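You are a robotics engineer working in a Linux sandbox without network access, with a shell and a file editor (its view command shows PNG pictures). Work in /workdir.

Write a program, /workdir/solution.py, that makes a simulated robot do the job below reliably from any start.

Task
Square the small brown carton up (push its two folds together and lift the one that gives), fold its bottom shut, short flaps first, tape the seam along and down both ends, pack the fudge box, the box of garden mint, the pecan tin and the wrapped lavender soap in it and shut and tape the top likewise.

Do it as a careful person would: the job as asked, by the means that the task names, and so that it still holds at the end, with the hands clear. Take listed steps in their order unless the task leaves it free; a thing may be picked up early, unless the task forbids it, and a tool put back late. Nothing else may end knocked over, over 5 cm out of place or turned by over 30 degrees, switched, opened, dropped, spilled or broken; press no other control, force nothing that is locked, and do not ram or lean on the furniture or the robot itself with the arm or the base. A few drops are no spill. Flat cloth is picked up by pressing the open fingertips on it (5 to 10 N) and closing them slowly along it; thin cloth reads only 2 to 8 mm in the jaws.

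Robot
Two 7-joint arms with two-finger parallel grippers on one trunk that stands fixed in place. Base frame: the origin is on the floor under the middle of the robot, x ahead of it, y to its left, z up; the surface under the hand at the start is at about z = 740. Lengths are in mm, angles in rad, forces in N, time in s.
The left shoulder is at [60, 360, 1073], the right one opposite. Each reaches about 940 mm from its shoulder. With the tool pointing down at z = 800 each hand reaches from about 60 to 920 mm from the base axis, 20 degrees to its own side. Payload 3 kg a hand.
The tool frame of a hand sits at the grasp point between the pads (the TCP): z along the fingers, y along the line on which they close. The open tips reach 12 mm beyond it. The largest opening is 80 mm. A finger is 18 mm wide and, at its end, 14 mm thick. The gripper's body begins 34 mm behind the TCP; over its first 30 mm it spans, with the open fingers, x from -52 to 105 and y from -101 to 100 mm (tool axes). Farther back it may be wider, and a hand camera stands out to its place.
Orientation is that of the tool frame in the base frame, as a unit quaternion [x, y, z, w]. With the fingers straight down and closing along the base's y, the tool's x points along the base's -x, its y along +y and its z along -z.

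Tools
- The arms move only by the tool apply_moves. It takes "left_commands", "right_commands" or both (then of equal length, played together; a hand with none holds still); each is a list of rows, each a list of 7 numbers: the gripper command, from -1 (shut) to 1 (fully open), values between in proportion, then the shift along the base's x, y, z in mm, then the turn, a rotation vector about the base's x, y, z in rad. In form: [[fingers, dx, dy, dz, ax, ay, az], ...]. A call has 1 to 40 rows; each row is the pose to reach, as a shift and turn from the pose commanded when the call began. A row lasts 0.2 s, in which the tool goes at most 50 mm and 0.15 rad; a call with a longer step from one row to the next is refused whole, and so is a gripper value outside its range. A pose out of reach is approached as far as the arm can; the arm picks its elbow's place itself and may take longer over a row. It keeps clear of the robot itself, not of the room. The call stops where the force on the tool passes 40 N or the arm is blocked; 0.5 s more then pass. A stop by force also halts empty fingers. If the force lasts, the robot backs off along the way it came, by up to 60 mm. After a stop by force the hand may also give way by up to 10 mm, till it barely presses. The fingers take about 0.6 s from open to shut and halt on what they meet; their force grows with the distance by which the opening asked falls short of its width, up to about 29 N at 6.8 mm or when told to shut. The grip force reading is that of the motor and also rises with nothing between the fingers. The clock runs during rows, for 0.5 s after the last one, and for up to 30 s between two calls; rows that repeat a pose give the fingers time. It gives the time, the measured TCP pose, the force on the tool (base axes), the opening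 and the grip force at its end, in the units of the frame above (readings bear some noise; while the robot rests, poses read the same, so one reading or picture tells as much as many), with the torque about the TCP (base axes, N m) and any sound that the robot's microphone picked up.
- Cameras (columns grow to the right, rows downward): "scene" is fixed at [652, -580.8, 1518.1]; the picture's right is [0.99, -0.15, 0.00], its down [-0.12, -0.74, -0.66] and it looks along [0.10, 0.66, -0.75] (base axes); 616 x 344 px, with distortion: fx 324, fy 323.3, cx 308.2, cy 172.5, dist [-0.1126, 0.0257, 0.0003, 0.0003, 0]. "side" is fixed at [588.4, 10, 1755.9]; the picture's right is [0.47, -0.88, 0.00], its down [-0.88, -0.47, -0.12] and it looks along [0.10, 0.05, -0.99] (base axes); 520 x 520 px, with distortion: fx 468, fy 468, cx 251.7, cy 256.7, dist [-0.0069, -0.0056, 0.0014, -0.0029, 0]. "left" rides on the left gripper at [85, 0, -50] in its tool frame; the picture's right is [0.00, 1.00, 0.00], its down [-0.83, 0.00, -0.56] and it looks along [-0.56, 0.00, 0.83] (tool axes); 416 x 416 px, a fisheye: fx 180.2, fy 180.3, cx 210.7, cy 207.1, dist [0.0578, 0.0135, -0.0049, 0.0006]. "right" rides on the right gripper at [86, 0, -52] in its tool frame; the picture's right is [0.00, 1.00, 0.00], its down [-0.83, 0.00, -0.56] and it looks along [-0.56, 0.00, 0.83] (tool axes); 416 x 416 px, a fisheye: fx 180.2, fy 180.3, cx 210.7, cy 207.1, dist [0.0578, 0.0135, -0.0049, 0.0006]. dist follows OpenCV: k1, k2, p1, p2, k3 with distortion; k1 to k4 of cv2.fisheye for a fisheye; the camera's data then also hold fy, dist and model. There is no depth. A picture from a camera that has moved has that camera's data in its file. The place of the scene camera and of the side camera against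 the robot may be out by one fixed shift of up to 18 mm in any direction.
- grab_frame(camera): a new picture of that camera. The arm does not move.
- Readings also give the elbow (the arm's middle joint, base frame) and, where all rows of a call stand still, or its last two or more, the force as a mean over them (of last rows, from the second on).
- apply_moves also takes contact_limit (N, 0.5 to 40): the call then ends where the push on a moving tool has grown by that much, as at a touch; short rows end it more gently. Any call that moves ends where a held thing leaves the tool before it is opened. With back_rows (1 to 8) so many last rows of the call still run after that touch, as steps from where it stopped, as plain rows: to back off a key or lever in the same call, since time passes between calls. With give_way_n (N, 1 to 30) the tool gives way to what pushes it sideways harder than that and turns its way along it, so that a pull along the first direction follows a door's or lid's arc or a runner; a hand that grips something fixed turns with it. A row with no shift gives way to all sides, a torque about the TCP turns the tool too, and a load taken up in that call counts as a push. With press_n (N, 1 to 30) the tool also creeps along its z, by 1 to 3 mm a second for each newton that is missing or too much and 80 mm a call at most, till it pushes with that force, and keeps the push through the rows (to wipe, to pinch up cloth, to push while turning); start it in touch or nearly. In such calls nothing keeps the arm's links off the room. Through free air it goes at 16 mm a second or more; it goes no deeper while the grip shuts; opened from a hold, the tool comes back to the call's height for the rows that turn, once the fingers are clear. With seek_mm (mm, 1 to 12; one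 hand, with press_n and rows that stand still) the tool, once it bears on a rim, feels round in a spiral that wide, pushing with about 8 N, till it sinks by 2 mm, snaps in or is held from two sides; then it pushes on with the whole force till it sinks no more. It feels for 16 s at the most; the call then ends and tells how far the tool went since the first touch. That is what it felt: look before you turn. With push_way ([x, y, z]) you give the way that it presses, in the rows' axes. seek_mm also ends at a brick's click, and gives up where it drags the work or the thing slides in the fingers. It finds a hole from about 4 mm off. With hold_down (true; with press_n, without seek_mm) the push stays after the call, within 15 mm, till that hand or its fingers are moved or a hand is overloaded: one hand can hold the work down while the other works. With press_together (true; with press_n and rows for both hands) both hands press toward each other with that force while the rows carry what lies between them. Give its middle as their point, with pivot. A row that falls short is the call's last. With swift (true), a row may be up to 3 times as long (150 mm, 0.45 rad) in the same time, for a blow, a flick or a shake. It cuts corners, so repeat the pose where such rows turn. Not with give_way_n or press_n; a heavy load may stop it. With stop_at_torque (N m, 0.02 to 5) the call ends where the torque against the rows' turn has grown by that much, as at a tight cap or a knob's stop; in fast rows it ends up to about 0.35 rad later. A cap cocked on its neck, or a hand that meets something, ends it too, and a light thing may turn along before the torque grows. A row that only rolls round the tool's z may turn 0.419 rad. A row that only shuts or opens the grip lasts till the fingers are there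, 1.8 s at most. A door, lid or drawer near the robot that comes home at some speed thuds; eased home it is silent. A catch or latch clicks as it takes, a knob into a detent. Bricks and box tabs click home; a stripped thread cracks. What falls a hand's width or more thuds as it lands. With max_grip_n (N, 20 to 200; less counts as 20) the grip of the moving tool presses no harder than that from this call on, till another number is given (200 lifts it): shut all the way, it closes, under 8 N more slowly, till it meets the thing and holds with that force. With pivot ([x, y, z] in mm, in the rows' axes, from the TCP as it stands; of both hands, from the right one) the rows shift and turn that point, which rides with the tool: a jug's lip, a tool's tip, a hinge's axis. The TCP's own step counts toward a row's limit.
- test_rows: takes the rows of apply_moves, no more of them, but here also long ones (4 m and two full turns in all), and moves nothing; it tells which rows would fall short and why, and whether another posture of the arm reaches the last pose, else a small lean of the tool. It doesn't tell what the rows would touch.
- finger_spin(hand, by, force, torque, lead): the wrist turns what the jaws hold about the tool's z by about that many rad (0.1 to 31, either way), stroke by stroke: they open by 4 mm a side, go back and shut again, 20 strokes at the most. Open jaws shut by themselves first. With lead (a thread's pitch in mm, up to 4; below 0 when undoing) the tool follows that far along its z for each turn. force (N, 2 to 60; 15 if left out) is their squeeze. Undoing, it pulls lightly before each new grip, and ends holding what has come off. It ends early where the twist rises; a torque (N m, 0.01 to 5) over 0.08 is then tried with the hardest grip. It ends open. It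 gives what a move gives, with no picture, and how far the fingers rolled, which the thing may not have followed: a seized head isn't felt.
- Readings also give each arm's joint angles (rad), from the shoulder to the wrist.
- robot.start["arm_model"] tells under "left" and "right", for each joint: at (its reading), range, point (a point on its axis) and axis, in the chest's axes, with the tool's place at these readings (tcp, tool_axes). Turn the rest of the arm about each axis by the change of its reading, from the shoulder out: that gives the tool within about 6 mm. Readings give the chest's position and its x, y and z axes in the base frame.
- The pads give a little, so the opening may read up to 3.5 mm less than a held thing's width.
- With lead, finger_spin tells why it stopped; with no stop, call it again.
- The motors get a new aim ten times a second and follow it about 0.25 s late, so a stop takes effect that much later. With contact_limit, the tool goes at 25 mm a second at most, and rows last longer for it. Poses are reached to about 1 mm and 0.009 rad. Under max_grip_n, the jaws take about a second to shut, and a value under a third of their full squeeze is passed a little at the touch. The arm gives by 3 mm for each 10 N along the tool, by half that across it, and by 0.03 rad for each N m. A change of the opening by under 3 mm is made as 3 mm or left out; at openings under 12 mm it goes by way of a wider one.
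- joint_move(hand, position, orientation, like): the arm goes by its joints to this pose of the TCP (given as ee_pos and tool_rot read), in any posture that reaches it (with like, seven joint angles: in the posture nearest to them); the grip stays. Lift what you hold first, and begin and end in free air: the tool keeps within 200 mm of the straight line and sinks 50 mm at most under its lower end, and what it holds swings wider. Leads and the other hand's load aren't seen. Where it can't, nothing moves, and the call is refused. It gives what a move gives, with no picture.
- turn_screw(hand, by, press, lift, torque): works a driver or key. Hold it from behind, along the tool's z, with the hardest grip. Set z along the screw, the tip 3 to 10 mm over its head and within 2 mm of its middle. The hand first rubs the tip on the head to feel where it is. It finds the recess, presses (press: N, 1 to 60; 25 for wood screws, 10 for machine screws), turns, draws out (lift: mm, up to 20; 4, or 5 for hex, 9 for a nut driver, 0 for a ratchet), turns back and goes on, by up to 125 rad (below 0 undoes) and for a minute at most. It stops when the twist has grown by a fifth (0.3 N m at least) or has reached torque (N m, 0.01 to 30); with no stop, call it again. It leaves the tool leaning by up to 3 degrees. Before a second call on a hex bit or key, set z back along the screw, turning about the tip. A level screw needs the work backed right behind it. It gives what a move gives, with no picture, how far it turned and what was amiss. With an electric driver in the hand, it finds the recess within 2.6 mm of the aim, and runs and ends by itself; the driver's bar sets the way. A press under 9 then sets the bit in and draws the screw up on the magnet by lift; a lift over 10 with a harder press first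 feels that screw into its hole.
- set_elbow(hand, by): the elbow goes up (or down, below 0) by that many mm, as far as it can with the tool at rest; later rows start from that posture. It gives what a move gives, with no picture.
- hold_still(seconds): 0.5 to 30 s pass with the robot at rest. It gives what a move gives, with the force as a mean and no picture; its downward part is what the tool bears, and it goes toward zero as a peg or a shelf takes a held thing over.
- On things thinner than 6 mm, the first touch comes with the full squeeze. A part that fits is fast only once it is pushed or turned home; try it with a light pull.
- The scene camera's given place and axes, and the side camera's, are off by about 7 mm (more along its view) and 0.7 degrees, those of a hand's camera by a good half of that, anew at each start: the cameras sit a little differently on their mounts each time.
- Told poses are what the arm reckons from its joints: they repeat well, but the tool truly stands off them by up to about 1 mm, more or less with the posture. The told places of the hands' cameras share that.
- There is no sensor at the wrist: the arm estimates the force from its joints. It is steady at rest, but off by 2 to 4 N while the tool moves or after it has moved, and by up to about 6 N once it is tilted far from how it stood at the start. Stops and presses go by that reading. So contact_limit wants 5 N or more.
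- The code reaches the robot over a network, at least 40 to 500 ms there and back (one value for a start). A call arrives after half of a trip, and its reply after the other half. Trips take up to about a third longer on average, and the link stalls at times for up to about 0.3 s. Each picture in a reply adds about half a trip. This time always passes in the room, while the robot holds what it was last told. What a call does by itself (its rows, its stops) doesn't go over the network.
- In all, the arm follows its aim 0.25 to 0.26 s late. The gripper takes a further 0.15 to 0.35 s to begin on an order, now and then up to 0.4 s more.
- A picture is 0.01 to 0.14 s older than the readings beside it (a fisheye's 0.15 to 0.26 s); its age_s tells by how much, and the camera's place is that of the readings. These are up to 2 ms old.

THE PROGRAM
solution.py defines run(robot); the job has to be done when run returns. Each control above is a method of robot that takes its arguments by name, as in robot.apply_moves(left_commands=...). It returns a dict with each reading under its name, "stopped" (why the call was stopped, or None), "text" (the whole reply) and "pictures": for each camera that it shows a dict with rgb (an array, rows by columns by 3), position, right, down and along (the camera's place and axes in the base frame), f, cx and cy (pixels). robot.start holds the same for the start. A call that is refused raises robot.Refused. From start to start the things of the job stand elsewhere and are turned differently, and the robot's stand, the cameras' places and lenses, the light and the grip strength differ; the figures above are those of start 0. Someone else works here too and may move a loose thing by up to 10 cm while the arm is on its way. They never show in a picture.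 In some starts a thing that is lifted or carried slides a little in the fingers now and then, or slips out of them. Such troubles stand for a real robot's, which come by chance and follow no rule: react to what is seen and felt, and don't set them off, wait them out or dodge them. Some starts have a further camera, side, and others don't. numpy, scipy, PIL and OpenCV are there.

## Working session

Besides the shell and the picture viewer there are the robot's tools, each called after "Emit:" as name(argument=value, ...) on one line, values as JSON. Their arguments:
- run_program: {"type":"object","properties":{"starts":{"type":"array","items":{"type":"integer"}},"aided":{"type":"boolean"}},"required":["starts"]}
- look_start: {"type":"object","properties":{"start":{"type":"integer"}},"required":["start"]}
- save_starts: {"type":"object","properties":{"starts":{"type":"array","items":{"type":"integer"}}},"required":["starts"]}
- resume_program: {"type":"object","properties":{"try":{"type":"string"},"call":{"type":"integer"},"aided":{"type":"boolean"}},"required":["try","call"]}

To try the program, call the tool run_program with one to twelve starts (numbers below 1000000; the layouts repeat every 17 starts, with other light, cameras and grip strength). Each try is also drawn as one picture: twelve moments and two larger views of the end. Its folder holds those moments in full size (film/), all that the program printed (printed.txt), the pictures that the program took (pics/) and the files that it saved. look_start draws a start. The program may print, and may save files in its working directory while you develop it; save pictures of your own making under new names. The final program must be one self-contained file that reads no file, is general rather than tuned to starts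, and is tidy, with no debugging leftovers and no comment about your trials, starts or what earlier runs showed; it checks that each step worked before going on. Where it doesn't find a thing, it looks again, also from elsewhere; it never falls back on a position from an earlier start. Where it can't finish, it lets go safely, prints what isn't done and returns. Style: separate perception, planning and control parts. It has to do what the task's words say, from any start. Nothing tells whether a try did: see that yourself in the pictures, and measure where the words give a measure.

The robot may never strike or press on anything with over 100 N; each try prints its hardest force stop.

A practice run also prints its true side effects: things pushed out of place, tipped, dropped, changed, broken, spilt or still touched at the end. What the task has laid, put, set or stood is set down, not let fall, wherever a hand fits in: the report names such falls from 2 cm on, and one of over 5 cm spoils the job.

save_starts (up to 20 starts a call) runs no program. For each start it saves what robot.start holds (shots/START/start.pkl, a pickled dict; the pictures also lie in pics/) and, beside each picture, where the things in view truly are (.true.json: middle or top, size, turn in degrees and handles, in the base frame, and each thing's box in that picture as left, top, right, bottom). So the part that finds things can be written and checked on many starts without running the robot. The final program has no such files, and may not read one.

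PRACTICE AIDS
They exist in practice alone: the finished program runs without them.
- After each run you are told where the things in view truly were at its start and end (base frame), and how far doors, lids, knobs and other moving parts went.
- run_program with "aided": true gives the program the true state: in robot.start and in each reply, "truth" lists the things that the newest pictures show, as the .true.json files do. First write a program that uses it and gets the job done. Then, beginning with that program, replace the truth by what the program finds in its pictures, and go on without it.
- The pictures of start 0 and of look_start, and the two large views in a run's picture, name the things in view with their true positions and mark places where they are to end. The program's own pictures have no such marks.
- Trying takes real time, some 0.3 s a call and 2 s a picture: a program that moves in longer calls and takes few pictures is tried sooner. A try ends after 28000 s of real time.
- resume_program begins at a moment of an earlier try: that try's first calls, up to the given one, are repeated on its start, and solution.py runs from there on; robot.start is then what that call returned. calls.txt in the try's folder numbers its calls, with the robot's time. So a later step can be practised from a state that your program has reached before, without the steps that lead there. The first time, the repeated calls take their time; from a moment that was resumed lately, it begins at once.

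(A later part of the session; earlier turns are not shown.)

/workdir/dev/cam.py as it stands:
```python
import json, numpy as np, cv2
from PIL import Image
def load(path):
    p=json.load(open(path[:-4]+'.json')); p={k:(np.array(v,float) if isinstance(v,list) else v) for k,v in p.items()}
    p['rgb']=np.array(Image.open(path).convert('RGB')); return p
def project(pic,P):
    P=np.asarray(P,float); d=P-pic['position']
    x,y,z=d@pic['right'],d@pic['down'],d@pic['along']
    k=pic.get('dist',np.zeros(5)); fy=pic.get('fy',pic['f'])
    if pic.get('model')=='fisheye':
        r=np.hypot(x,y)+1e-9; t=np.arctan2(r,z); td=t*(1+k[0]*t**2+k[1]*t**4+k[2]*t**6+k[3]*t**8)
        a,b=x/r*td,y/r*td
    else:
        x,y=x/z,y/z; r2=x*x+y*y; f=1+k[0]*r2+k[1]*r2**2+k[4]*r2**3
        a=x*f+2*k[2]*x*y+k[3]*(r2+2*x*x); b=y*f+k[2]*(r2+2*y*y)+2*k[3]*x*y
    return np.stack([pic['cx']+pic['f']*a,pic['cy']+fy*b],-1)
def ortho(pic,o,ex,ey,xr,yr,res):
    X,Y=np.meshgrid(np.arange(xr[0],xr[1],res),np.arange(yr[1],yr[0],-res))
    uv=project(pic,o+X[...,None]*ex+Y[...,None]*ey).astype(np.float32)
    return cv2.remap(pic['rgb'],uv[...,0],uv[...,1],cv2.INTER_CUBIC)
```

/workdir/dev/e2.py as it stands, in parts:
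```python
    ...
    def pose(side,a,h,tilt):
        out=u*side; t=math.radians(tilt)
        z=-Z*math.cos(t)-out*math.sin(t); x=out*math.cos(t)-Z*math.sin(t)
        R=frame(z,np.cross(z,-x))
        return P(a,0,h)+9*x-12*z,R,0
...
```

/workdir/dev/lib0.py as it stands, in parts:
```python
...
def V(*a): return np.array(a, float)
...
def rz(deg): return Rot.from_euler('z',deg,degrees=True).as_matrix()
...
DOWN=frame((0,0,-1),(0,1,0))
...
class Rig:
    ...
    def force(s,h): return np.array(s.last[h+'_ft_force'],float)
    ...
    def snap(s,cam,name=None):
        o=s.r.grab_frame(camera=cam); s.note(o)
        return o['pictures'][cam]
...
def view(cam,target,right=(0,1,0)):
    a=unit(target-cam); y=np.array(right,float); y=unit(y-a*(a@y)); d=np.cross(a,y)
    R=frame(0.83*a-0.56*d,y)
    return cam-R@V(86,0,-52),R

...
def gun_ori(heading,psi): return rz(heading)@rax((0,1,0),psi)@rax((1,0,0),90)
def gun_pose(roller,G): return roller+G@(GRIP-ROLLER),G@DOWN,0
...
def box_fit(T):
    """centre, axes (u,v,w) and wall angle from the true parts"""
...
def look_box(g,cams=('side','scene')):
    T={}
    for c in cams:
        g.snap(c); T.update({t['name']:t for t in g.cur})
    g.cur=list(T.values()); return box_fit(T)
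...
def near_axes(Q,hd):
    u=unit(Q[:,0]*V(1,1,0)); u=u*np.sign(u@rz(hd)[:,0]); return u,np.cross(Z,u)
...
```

Emit:
resume_program(try="059_start8", call=433, aided=true)

```text
start 8: the program ran to its end; ended at 828 s after 17 calls; force stops 0; side effects: cp carton back top is still touched; cp carton front top is still touched; cp gun is still touched; picture: runs/062_start8/film.png
truly, at the start (base frame, mm): small brown carton middle [624.0, -102.0, 742.0], turned -88.0 degrees; fudge box middle [643.0, 136.0, 760.0], turned 53.0 degrees; small brown carton inside top [579.0, -103.0, 818.0], turned -88.0 degrees; box of garden mint middle [564.0, 197.0, 764.0], turned 53.0 degrees; pecan tin middle [702.0, 213.0, 763.0], turned 53.0 degrees; wrapped lavender soap middle [626.0, 271.0, 757.0], turned 53.0 degrees; small brown carton front bottom flap middle [535.0, -104.0, 742.0], turned to 0.0 degrees (shut 90.0, open 0.0); small brown carton left bottom flap middle [538.0, -74.0, 748.0], turned to 0.0 degrees (shut 90.0, open 0.0); small brown carton back bottom flap middle [539.0, -254.0, 751.0], turned to 0.0 degrees (shut 90.0, open 0.0); wooden gift tray middle [631.0, 202.0, 745.0], turned 53.0 degrees; small brown carton left wall middle [623.0, -71.0, 748.0], turned to 2.0 degrees (shut 90.0, open 0.0); small brown carton back wall middle [628.0, -251.0, 751.0], turned to 178.0 degrees (shut 90.0, open 0.0); small brown carton right bottom flap middle [543.0, -284.0, 744.0], turned to -0.0 degrees (shut 90.0, open 0.0); small brown carton right wall middle [628.0, -282.0, 744.0], turned to 2.0 degrees (shut 90.0, open 0.0); small brown carton left top flap middle [708.0, -69.0, 748.0], turned to 0.0 degrees (shut 90.0, open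 0.0); small brown carton front top flap middle [712.0, -99.0, 742.0], turned to 0.0 degrees (shut 90.0, open 0.0)
truly, at the end (base frame, mm): small brown carton middle [608.0, -186.0, 792.0], turned 170.0 degrees; small brown carton right top flap middle [553.0, -98.0, 839.0], turned to 90.0 degrees (shut 90.0, open 0.0); blue tape gun middle [819.0, -146.0, 957.0], turned 171.0 degrees; small brown carton right wall middle [515.0, -92.0, 792.0], turned to 89.0 degrees (shut 90.0, open 0.0); small brown carton front top flap middle [615.0, -149.0, 843.0], turned to 89.5 degrees (shut 90.0, open 0.0); small brown carton back top flap middle [626.0, -72.0, 843.0], turned to 90.3 degrees (shut 90.0, open 0.0); small brown carton right bottom flap middle [553.0, -98.0, 745.0], turned to 89.7 degrees (shut 90.0, open 0.0); small brown carton back wall middle [633.0, -35.0, 792.0], turned to 91.0 degrees (shut 90.0, open 0.0); small brown carton left top flap middle [688.0, -123.0, 839.0], turned to 90.0 degrees (shut 90.0, open 0.0); small brown carton left wall middle [726.0, -129.0, 792.0], turned to 89.0 degrees (shut 90.0, open 0.0); carton leaflet middle [985.0, -99.0, 873.0], turned -76.0 degrees; wooden gift tray middle [631.0, 202.0, 745.0], turned 53.0 degrees
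truly, parts that move: small brown carton front bottom flap turns from 90 (shut) to 0 (open) degrees: 0 at the start, 0 to 0 on the way, 0 at the end; small brown carton left bottom flap turns from 90 (shut) to 0 (open) degrees: 0 at the start, 0 to 0 on the way, 0 at the end; small brown carton back bottom flap turns from 90 (shut) to 0 (open) degrees: 0 at the start, 0 to 0 on the way, 0 at the end; small brown carton left wall turns from 90 (shut) to 0 (open) degrees: 2 at the start, 2 to 89 on the way, 89 at the end; small brown carton back wall turns from 90 (shut) to 0 (open) degrees: 178 at the start, 91 to 178 on the way, 91 at the end; small brown carton right bottom flap turns from 90 (shut) to 0 (open) degrees: -0 at the start, -0 to 89.7 on the way, 89.7 at the end; small brown carton right wall turns from 90 (shut) to 0 (open) degrees: 2 at the start, 2 to 89 on the way, 89 at the end; small brown carton left top flap turns from 90 (shut) to 0 (open) degrees: 0 at the start, 0 to 90 on the way, 90 at the end
(128, -58, 108) [ 2. -1. -2.] 22.1 815.3
    heard: rip
(108, -58, 108) [ 6. -2. -3.] 23.1 817.3
    heard: rip
(108, -54, 108) [ 5. -3. -3.] 23.1 818.1
(108, -50, 108) [ 6. -3. -4.] 23.5 819.0
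(108, -46, 108) [ 6. -2. -2.] 23.5 819.8
    heard: snap, rip
(108, -42, 108) [ 6. -3. -2.] 23.5 820.6
(108, -38, 108) [ 4. -3. -3.] 23.5 821.4
(108, -34, 108) [ 5. -3. -3.] 23.5 822.2
    heard: rip
(108, -30, 108) [ 6. -2. -3.] 23.5 823.1
(108, -26, 108) [ 7. -2. -4.] 23.5 823.9
(108, -22, 108) [ 6. -3. -4.] 23.5 824.7
(108, -18, 108) [ 6. -3. -3.] 23.5 825.5
(108, -14, 108) [ 5. -3. -4.] 23.5 826.4
    heard: rip
(108, -10, 108) [ 5. -1. -3.] 23.5 827.2
(108, -6, 108) [ 6. -2. -4.] 23.5 828.0
angles: [0.464, 0.592, 0.311, 1.925, -1.607, 0.48, 1.948]
left_elbow: [265.0, 229.0, 1292.0]
right_ee_pos: [809.7, -142.7, 992.7]
right_tool_rot: [0.603, 0.368, 0.465, -0.534]
right_ft_force: [6.5, -2.5, -3.6]
right_torque: [0.11, -0.15, -0.2]
right_gripper_width: 23.5
right_grip_force: 24.4
right_joint angles: [-0.305, 0.93, 0.517, 1.372, 1.365, 1.175, 1.215]
right_elbow: [355.0, -410.0, 1204.0]
right joints allow a turn about the tool's z of: [0.698, -4.887]
chest position: [0.1, 0.1, 1072.9]
chest axes: [[1.0, 0.0, 0.0], [0.0, 1.0, 0.0], [0.0, 0.0, 1.0]]
stops so far: 1, the hardest at 43 N
```

```bash
cd /workdir && cat > dev/e15.py <<'E'
def run(robot):
    g=Rig(robot); g.g['right']=0
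    c,Q,th=look_box(g,('scene','side')); u,v=near_axes(Q,0); hd=math.degrees(math.atan2(u[1],u[0]))
    top=c+Z*52.25
    def at(a,z,psi,b=0): return gun_pose(top+u*a+Z*z+v*b,gun_ori(hd,psi))
    def go(a,z,psi,b,step=5):
        g.go('right',*at(a,z,psi,b),step=step); print((a,z,psi,b),np.round(g.force('right')),g.last['right_gripper_width'])
    go(128,-70,108,50); go(108,-70,108,50,3)
    for z in range(-62,-10,8): go(108,z,108,50)
    for a in (130,150,170): go(a,-14,100,50)
    for z in (10,30,50,70,90): go(170,z,90,50)
    go(135,-70,108,-50); go(108,-70,108,-50,3)
    go(108,-14,108,-50)
    for a in (130,150,170): go(a,-14,100,-50)
    for z in (10,30,50,70,90): go(170,z,90,-50)
    g.go('right',*gun_pose(V(700,-380,950),gun_ori(0,55)))
    g.go('left',g.p['left']+Z*100,g=80); g.go('left',top+Z*200+v*100,DOWN)
    g.go('left',*view(top+u*210+Z*100+v*20,top+u*108-Z*40,-v)); g.snap('left')
E
cat dev/lib0.py dev/e15.py > solution.py
```

```text
(no output)
```

Emit:
resume_program(try="059_start8", call=433, aided=true)

```text
start 8: the program ran to its end; ended at 878 s after 36 calls; force stops 0; side effects: cp gun is still touched; picture: runs/063_start8/film.png
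truly, at the start (base frame, mm): small brown carton middle [624.0, -102.0, 742.0], turned -88.0 degrees; fudge box middle [643.0, 136.0, 760.0], turned 53.0 degrees; small brown carton inside top [579.0, -103.0, 818.0], turned -88.0 degrees; box of garden mint middle [564.0, 197.0, 764.0], turned 53.0 degrees; pecan tin middle [702.0, 213.0, 763.0], turned 53.0 degrees; wrapped lavender soap middle [626.0, 271.0, 757.0], turned 53.0 degrees; small brown carton front bottom flap middle [535.0, -104.0, 742.0], turned to 0.0 degrees (shut 90.0, open 0.0); small brown carton left bottom flap middle [538.0, -74.0, 748.0], turned to 0.0 degrees (shut 90.0, open 0.0); small brown carton back bottom flap middle [539.0, -254.0, 751.0], turned to 0.0 degrees (shut 90.0, open 0.0); wooden gift tray middle [631.0, 202.0, 745.0], turned 53.0 degrees; small brown carton left wall middle [623.0, -71.0, 748.0], turned to 2.0 degrees (shut 90.0, open 0.0); small brown carton back wall middle [628.0, -251.0, 751.0], turned to 178.0 degrees (shut 90.0, open 0.0); small brown carton right bottom flap middle [543.0, -284.0, 744.0], turned to -0.0 degrees (shut 90.0, open 0.0); small brown carton right wall middle [628.0, -282.0, 744.0], turned to 2.0 degrees (shut 90.0, open 0.0); small brown carton left top flap middle [708.0, -69.0, 748.0], turned to 0.0 degrees (shut 90.0, open 0.0); small brown carton front top flap middle [712.0, -99.0, 742.0], turned to 0.0 degrees (shut 90.0, open 0.0)
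truly, at the end (base frame, mm): small brown carton middle [608.0, -186.0, 792.0], turned 170.0 degrees; pecan tin middle [628.0, -71.0, 806.0], turned 145.0 degrees; blue tape gun middle [662.0, -381.0, 1089.0], turned -1.0 degrees; small brown carton left top flap middle [688.0, -123.0, 841.0], turned to 87.0 degrees (shut 90.0, open 0.0); small brown carton back top flap middle [628.0, -59.0, 872.0], turned to 41.2 degrees (shut 90.0, open 0.0); small brown carton front top flap middle [612.0, -162.0, 872.0], turned to 40.2 degrees (shut 90.0, open 0.0); small brown carton left wall middle [726.0, -129.0, 792.0], turned to 89.0 degrees (shut 90.0, open 0.0); small brown carton back wall middle [633.0, -35.0, 792.0], turned to 91.0 degrees (shut 90.0, open 0.0); small brown carton right top flap middle [553.0, -98.0, 840.0], turned to 88.2 degrees (shut 90.0, open 0.0); carton leaflet middle [985.0, -99.0, 873.0], turned -76.0 degrees; wooden gift tray middle [631.0, 202.0, 745.0], turned 53.0 degrees
truly, parts that move: small brown carton front bottom flap turns from 90 (shut) to 0 (open) degrees: 0 at the start, 0 to 0 on the way, 0 at the end; small brown carton left bottom flap turns from 90 (shut) to 0 (open) degrees: 0 at the start, 0 to 0 on the way, 0 at the end; small brown carton back bottom flap turns from 90 (shut) to 0 (open) degrees: 0 at the start, 0 to 0 on the way, 0 at the end; small brown carton left wall turns from 90 (shut) to 0 (open) degrees: 2 at the start, 2 to 89 on the way, 89 at the end; small brown carton back wall turns from 90 (shut) to 0 (open) degrees: 178 at the start, 91 to 178 on the way, 91 at the end; small brown carton right bottom flap turns from 90 (shut) to 0 (open) degrees: -0 at the start, -0 to 89.7 on the way, 89.7 at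 the end; small brown carton right wall turns from 90 (shut) to 0 (open) degrees: 2 at the start, 2 to 89 on the way, 89 at the end; small brown carton left top flap turns from 90 (shut) to 0 (open) degrees: 0 at the start, 0 to 90 on the way, 87 at the end
(128, -70, 108, 50) [ 3. -2. -2.] 22.1
(108, -70, 108, 50) [ 6. -3. -2.] 23.1
(108, -62, 108, 50) [ 7. -2. -3.] 23.1
(108, -54, 108, 50) [ 5. -2. -3.] 23.1
(108, -46, 108, 50) [ 5. -2. -4.] 23.1
(108, -38, 108, 50) [ 6. -2. -4.] 23.1
(108, -30, 108, 50) [ 6. -2. -4.] 23.1
(108, -22, 108, 50) [ 6. -2. -3.] 23.1
(108, -14, 108, 50) [ 6. -3. -3.] 23.1
(130, -14, 100, 50) [ 2. -2. -2.] 22.1
(150, -14, 100, 50) [ 1. -2. -3.] 22.1
(170, -14, 100, 50) [ 1. -1. -4.] 22.1
(170, 10, 90, 50) [ 2. -2. -3.] 22.1
(170, 30, 90, 50) [ 1. -1. -2.] 22.1
(170, 50, 90, 50) [ 2. -1. -4.] 22.1
(170, 70, 90, 50) [ 2. -2. -3.] 22.1
(170, 90, 90, 50) [ 2. -2. -3.] 22.1
(135, -70, 108, -50) [ 2. -2. -3.] 22.1
(108, -70, 108, -50) [ 8. -3. -4.] 23.5
(108, -14, 108, -50) [ 5. -1. -3.] 23.5
(130, -14, 100, -50) [ 1. -2. -4.] 22.1
(150, -14, 100, -50) [ 2. -1. -2.] 22.1
(170, -14, 100, -50) [ 2. -2. -3.] 22.1
(170, 10, 90, -50) [ 3.  0. -3.] 22.1
(170, 30, 90, -50) [ 2. -1. -2.] 22.1
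(170, 50, 90, -50) [ 2. -2. -3.] 22.1
(170, 70, 90, -50) [ 2. -1. -4.] 22.1
(170, 90, 90, -50) [ 1. -2. -3.] 22.1
   SHORT left [ 0.1  1.8 -6.8] 
   SHORT left [-21.3  20.9  28.4] left hand out of reach, approached as far as the arm can: row 23 (row 23: the arm is stretched; short by 4.0 mm and 0.035 rad)
```

```bash
cd /workdir && python3 - <<'E'
import sys,glob; sys.path.insert(0,'dev')
from cam import *; from lib0 import *
c=V(620.5,-110.5,792.25); u=rz(-10)[:,0]; v=np.cross(Z,u)
b=load(glob.glob('runs/063_start8/pics/*left.png')[0])
im2=ortho(b,c+108.5*u,v,Z,(-90,90),(-60,60),0.4)
c=V(622,-104,866); u=rz(-9)[:,0]; v=np.cross(Z,u)
a=load('runs/046_start8/pics/262_left.png'); b=load('runs/046_start8/pics/265_left.png')
im1=ortho(a,c-108.5*u,-v,Z,(-90,90),(-60,60),0.4);im3=ortho(b,c+52.25*Z,u,v,(-120,120),(-90,90),0.6)
Image.fromarray(np.clip(np.hstack([im2*1.8,im1*2.0,im3*1.1]),0,255).astype(np.uint8)).save('v/x.png')
E
```

```text
(no output)
```

View /workdir/v/x.png

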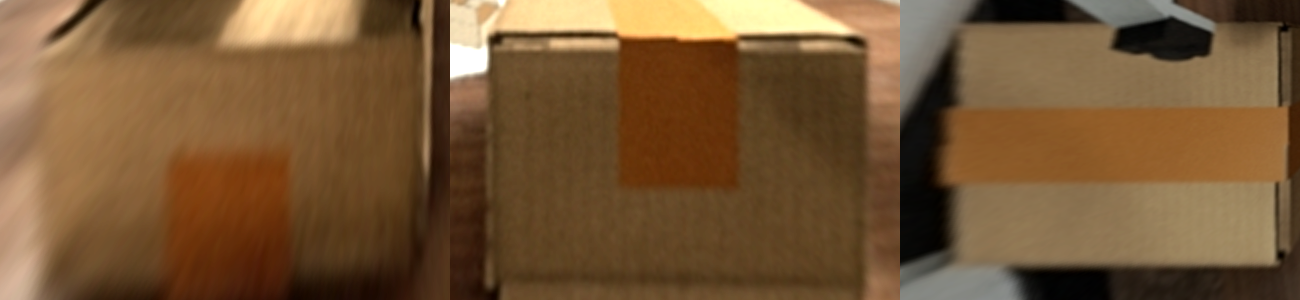

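```bash
cd /workdir && python3 - <<'E'
import json,glob,pickle,sys,numpy as np
sys.path.insert(0,'dev'); from lib0 import *
names={}
for s in range(17):
    T={}
    for f in glob.glob(f'shots/{s}/pics/*.true.json'):
        for t in json.load(open(f))['things']: T[t['name']]=t
    S=pickle.load(open(f'shots/{s}/start.pkl','rb')); b=box_fit(T)
    oth=[(n,[int(a) for a in t['centre']]) for n,t in T.items() if 'centre' in t and not any(k in n for k in ('carton','tray','fudge','mint','pecan','soap','gun'))]
    print(s,np.round(b[0]),'%.0f'%math.degrees(math.atan2(b[1][1,0],b[1][0,0])),b[2],T['wooden gift tray']['foot_top_z'],np.round(S['left_ee_pos']),np.round(S['right_ee_pos']),np.round(S['chest position']),oth)
print(S.keys()); print(S['arm_model']['left'])
E
```

```text
0 [ 732. -127.  746.] -93 2.0 [740.0, 750.0] [ 559.  330. 1073.] [ 602. -226. 1009.] [   0.   -0. 1073.] [('lid', [750, 610, 1010])]
1 [ 760. -242.  746.] -99 2.0 [740.0, 750.0] [ 629.  173. 1024.] [ 582. -237. 1025.] [  -0.   -0. 1073.] [('lid', [750, 510, 1010]), ('water bottle', [750, 510, 906])]
2 [ 645. -147.  746.] -86 2.0 [740.0, 750.0] [538. 235. 994.] [ 593. -177. 1067.] [   0.   -0. 1073.] [('lid', [650, 560, 1010])]
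3 [667. -79. 746.] -64 2.0 [740.0, 750.0] [594. 318. 993.] [ 577. -145. 1014.] [  -0.   -0. 1073.] [('lid', [700, 610, 1010]), ('water bottle', [700, 610, 906])]
4 [ 628. -136.  746.] -62 2.0 [740.0, 750.0] [ 613.  236. 1081.] [ 606. -195. 1069.] [  -0.    0. 1073.] [('lid', [650, 560, 1010])]
5 [650. -67. 746.] -59 2.0 [740.0, 750.0] [ 541.  383. 1059.] [ 556. -110. 1043.] [   0.   -0. 1073.] [('lid', [650, 660, 1010]), ('water bottle', [650, 660, 906])]
6 [ 600. -113.  746.] -105 2.0 [740.0, 750.0] [575. 335. 991.] [ 646. -235. 1028.] [   0.   -0. 1073.] [('lid', [650, 610, 1010]), ('water bottle', [650, 610, 906])]
7 [ 622. -167.  746.] -65 2.0 [740.0, 750.0] [599. 210. 998.] [ 616. -246. 1009.] [   0.    0. 1073.] []
8 [ 626. -177.  746.] -88 2.0 [740.0, 750.0] [572. 255. 991.] [ 544. -152.  984.] [   0.    0. 1073.] []
9 [ 669. -122.  746.] -103 2.0 [740.0, 750.0] [ 557.  346. 1006.] [ 611. -163. 1048.] [   0.   -0. 1073.] [('water bottle', [700, 610, 906])]
10 [ 606. -185.  746.] -98 2.0 [740.0, 750.0] [ 492.  168. 1007.] [ 644. -213. 1009.] [   0.    0. 1073.] []
11 [ 731. -241.  746.] -71 2.0 [740.0, 750.0] [590. 224. 989.] [ 612. -261. 1069.] [   0.    0. 1073.] [('lid', [700, 510, 1010]), ('water bottle', [700, 510, 906]), ('fish oil capsule', [420, 513, 810])]
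12 [ 753. -189.  746.] -74 2.0 [740.0, 750.0] [550. 180. 996.] [ 500. -193.  983.] [   0.    0. 1073.] [('fish oil capsule', [520, 513, 810]), ('pill dish', [520, 530, 810])]
13 [ 704. -192.  746.] -118 2.0 [740.0, 750.0] [ 551.  221. 1001.] [ 636. -259. 1046.] [   0.   -0. 1073.] [('water bottle', [700, 510, 906])]
14 [ 637. -142.  746.] -99 2.0 [740.0, 750.0] [ 590.  341. 1038.] [ 593. -262. 1015.] [  -0.    0. 1073.] [('lid', [650, 560, 1010]), ('water bottle', [650, 560, 906])]
15 [ 616. -122.  746.] -67 2.0 [740.0, 750.0] [502. 250. 992.] [ 573. -213. 1061.] [   0.    0. 1073.] []
16 [681. -95. 746.] -6 2.0 [740.0, 750.0] [ 483.  247. 1006.] [ 580. -200. 1039.] [   0.    0. 1073.] [('lid', [650, 560, 1010]), ('water bottle', [650, 560, 906])]
dict_keys(['stopped', 'text', 'time_s', 'left_ee_pos', 'left_tool_rot', 'left_ft_force', 'left_torque', 'left_gripper_width', 'left_grip_force', 'left_joint angles', 'left_elbow', 'right_ee_pos', 'right_tool_rot', 'right_ft_force', 'right_torque', 'right_gripper_width', 'right_grip_force', 'right_joint angles', 'right_elbow', 'chest position', 'chest axes', 'pictures', 'arm_model'])
{'at': [0.09861, -0.24627, 0.16057, 2.52008, 0.05184, 0.86481, 0.22113], 'range': [[-2.86234, 2.86234], [-1.72788, 1.72788], [-2.86234, 2.86234], [0.10472, 3.03687], [-2.86234, 2.86234], [-0.57596, 3.12414], [-3.64774, 2.07694]], 'point': [[60.0, 360.0, 0.0], [60.0, 360.0, 0.0], [-16.6, 367.6, 306.5], [60.7, 346.7, 326.3], [397.0, 266.7, 140.0], [397.0, 266.7, 140.0], [482.9, 247.3, 33.1]], 'axis': [[0.0, 0.0, -1.0], [0.0985, 0.9951, 0.0], [0.2425, -0.024, -0.9698], [0.2516, 0.967, 0.039], [-0.7427, 0.1671, 0.6485], [0.2191, 0.9757, -0.0005], [-0.0003, 0.0006, 1.0]], 'slides': [False, False, False, False, False, False, False], 'tcp': [483.0, 247.3,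 -66.9], 'tool_axes': [[-1.0, -0.0002, -0.0003], [-0.0002, 1.0, -0.0006], [0.0003, -0.0006, -1.0]]}
```

```bash
mkdir -p /workdir/src && cd /workdir && cat > src/a_base.py <<'E'
"""Makes up a flat carton, tapes its bottom, packs four things in it and tapes its top.

The parts, in order: geometry, the model of the carton, perception, planning, control, the job.
Lengths are in mm and angles in degrees, in the base frame unless a comment says otherwise.
"""
import math
from dataclasses import dataclass, field, replace
from typing import NamedTuple

import cv2
import numpy as np
from scipy.optimize import least_squares
from scipy.spatial.transform import Rotation

HANDS = ('left', 'right')
SIDE = {'left': 1, 'right': -1}
TABLE = 740.0


class Trouble(Exception):
    """A step did not come out as it should."""


# ======================================================================================
# Geometry
# ======================================================================================

def vec(*values):
    return np.array(values, float)


X, Y, Z = np.eye(3)


def unit(v):
    return v / np.linalg.norm(v)


def sin(angle):
    return math.sin(math.radians(angle))


def cos(angle):
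    return math.cos(math.radians(angle))


def wrap(angle, period=360.0):
    return (angle + period / 2) % period - period / 2


def level(heading):
    """The level unit vector with this heading."""
    return vec(cos(heading), sin(heading), 0)


def heading_of(v):
    return math.degrees(math.atan2(v[1], v[0]))


def about(axis, angle):
    return Rotation.from_rotvec(unit(axis) * math.radians(angle)).as_matrix()


def at_height(p, z):
    return vec(p[0], p[1], z)


def tool_axes(fingers, closing):
    """The tool's rotation from the way its fingers point and the line on which they close."""
    z = unit(fingers)
    y = unit(closing - z * (closing @ z))
    return np.column_stack([np.cross(y, z), y, z])


def downward(camera_way, lean=0.0):
    """A hand that points down, camera toward camera_way, wrist leaning to the camera's side."""
    fingers = -Z * cos(lean) - camera_way * sin(lean)
    return tool_axes(fingers, np.cross(camera_way, Z))


DOWN = downward(-X)


class Pose(NamedTuple):
    """Where a hand is: its TCP, its rotation and the opening of its jaws."""
    p: np.ndarray
    R: np.ndarray
    grip: float

    def shifted(self, by):
        return self._replace(p=self.p + by)

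    def at_height(self, z):
        return self._replace(p=at_height(self.p, z))

    def opened(self, grip):
        return self._replace(grip=grip)
E
cat > src/e_control.py <<'E'


# ======================================================================================
# Control
# ======================================================================================

MID_TWIST = {'left': -78.0, 'right': 62.0}
READY_JOINTS = (0.0, 0.2, 0.0, 1.8, 0.0, 1.1, 0.0)


def swing_and_twist(hand, R):
    """A rotation as its swing from straight down and its twist within the wrist's range."""
    axis = np.cross(-Z, R[:, 2])
    size = np.linalg.norm(axis)
    swing = axis / size * math.atan2(size, -R[2, 2]) if size > 1e-9 else axis
    rest = Rotation.from_rotvec(-swing).as_matrix() @ R @ DOWN.T
    twist = wrap(heading_of(rest[:, 0]) - MID_TWIST[hand]) + MID_TWIST[hand]
    return vec(swing[0], swing[1], twist)


def turning(hand, start, end):
    """The rotation at a share of the way between two, never through the wrist's stop."""
    if min(start[2, 2], end[2, 2]) > -0.5:
        whole = Rotation.from_matrix(end @ start.T).as_rotvec()
        return lambda share: Rotation.from_rotvec(whole * share).as_matrix() @ start
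    a, b = swing_and_twist(hand, start), swing_and_twist(hand, end)

    def rotation(share):
        x, y, twist = a + (b - a) * share
        return Rotation.from_rotvec((x, y, 0)).as_matrix() @ about(Z, twist) @ DOWN
    return rotation


def angle_between(A, B):
    return Rotation.from_matrix(B @ A.T).magnitude()


class Arms:
    """Moves the hands through poses and keeps the newest readings."""

    def __init__(self, robot):
        self.robot = robot
        self.reading = robot.start
        self.heard = []
        self.aim = {hand: self.measured(hand) for hand in HANDS}

    def measured(self, hand):
        R = Rotation.from_quat(self.reading[hand + '_tool_rot']).as_matrix()
        return Pose(vec(*self.reading[hand + '_ee_pos']), R, self.width(hand))

    def width(self, hand):
        return self.reading[hand + '_gripper_width']

    def force(self, hand):
        return vec(*self.reading[hand + '_ft_force'])

    def move(self, left=None, right=None, step=47.0, turn=0.135, may_stop=False, **options):
        """Takes the hands through a pose or a list of poses each; says if they got there."""
        ways = {hand: [way] if isinstance(way, Pose) else list(way)
                for hand, way in zip(HANDS, (left, right)) if way is not None}
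        rows = self._rows(ways, step, turn)
        self.heard = []
        for first in range(0, max(map(len, rows.values())), 40):
            fault = self._play({hand: rows[hand][first:first + 40] for hand in rows}, options)
            if fault and may_stop:
                return False
            if fault:
                raise Trouble(fault)
        return True

    def move_one(self, hand, way, **options):
        return self.move(**{hand: way}, **options)

    def move_pairs(self, pairs, **options):
        return self.move([pair[0] for pair in pairs], [pair[1] for pair in pairs], **options)

    def set_grip(self, hand, grip, **options):
        self.move_one(hand, self.aim[hand].opened(grip), **options)

    def wait(self, seconds):
        self.reading = self.robot.hold_still(seconds=seconds)

    def unwind(self, hand):
        """Puts the arm back in its usual posture, with the hand where it is."""
        joints = self.reading[hand + '_joint angles']
        if abs(joints[2]) < 0.5:
            return
        aim = self.aim[hand]
        try:
            self.reading = self.robot.joint_move(
                hand=hand, position=aim.p.tolist(), like=list(READY_JOINTS),
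                orientation=Rotation.from_matrix(aim.R).as_quat().tolist())
        except self.robot.Refused:
            pass

    def picture(self, hand):
        return self.robot.grab_frame(camera=hand)['pictures'][hand]

    def _rows(self, ways, step, turn):
        rows = {hand: [] for hand in ways}
        last = {hand: self.aim[hand] for hand in ways}
        for k in range(max(map(len, ways.values()))):
            goal = {hand: way[min(k, len(way) - 1)] for hand, way in ways.items()}
            turns = {hand: turning(hand, last[hand].R, goal[hand].R) for hand in ways}
            count = 1
            for hand in ways:
                samples = [turns[hand](i / 6) for i in range(7)]
                rate = 6 * max(map(angle_between, samples, samples[1:]))
                length = np.linalg.norm(goal[hand].p - last[hand].p)
                count = max(count, math.ceil(length / step), math.ceil(rate / turn))
            for hand in ways:
                a, b = last[hand], goal[hand]
                rows[hand] += [Pose(a.p + (b.p - a.p) * i / count, turns[hand](i / count), b.grip)
                               for i in range(1, count + 1)]
            last = goal
        return rows

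    def _play(self, rows, options):
        """One call of the robot; gives what went wrong in it, if anything did."""
        commands = {}
        for hand, poses in rows.items():
            aim = self.aim[hand]
            commands[hand + '_commands'] = [
                [float(np.clip(pose.grip / 40 - 1, -1, 1)), *(pose.p - aim.p).tolist(),
                 *Rotation.from_matrix(pose.R @ aim.R.T).as_rotvec().tolist()] for pose in poses]
        self.reading = self.robot.apply_moves(**commands, **options)
        text = self.reading['text']
        for line in text.splitlines():
            if 'heard:' in line:
                self.heard += line.split('heard:')[1].replace(',', ' ').split()
        fault = self.reading['stopped']
        for hand, poses in rows.items():
            self.aim[hand] = poses[-1]
            miss = np.linalg.norm(self.measured(hand).p - poses[-1].p)
            if not fault and 'out of reach' in text and miss > 6:
                fault = f'the {hand} hand could not reach its place'
        if fault or 'press_n' in options:
            for hand in rows:
                self.aim[hand] = self.measured(hand).opened(self.aim[hand].grip)
        return fault
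E
cat > dev/survey.py <<'E'
import json
def run(robot):
    a=Arms(robot); T={}
    def look():
        for h in HANDS:
            o=robot.grab_frame(camera=h); T.update({t['name']:t for t in o.get('truth') or []})
    a.move(Pose(vec(620,170,1170),DOWN,80),Pose(vec(620,-300,1170),DOWN,80)); look()
    c=vec(*T['small brown carton back wall']['centre'])+vec(*T['small brown carton left wall']['centre'])*5/7; c=c*7/12
    def near(h,p):
        s=vec(60,360*SIDE[h],p[2]); d=p-s; return s+d*min(1,760/np.linalg.norm(d))
    for z,tw in ((1000,90),(900,160),(900,20)):
        a.move(*[Pose(near(h,vec(c[0]-15,c[1]+175*SIDE[h],z)),about(Z,-SIDE[h]*tw)@DOWN,80) for h in HANDS]); look()
    t=vec(*T['wooden gift tray']['centre']); g=vec(*T['blue tape gun']['centre'])
    a.move(Pose(vec(t[0]+20,t[1],950),DOWN,80),Pose(vec(g[0]+30,g[1],950),DOWN,80)); look()
    json.dump(T,open('truth.json','w'))
    print(np.round(a.reading['left_joint angles'],2),np.round(a.reading['right_joint angles'],2),a.reading['time_s'])
E
cat src/a_base.py src/e_control.py dev/survey.py > solution.py
```

```text
(no output)
```

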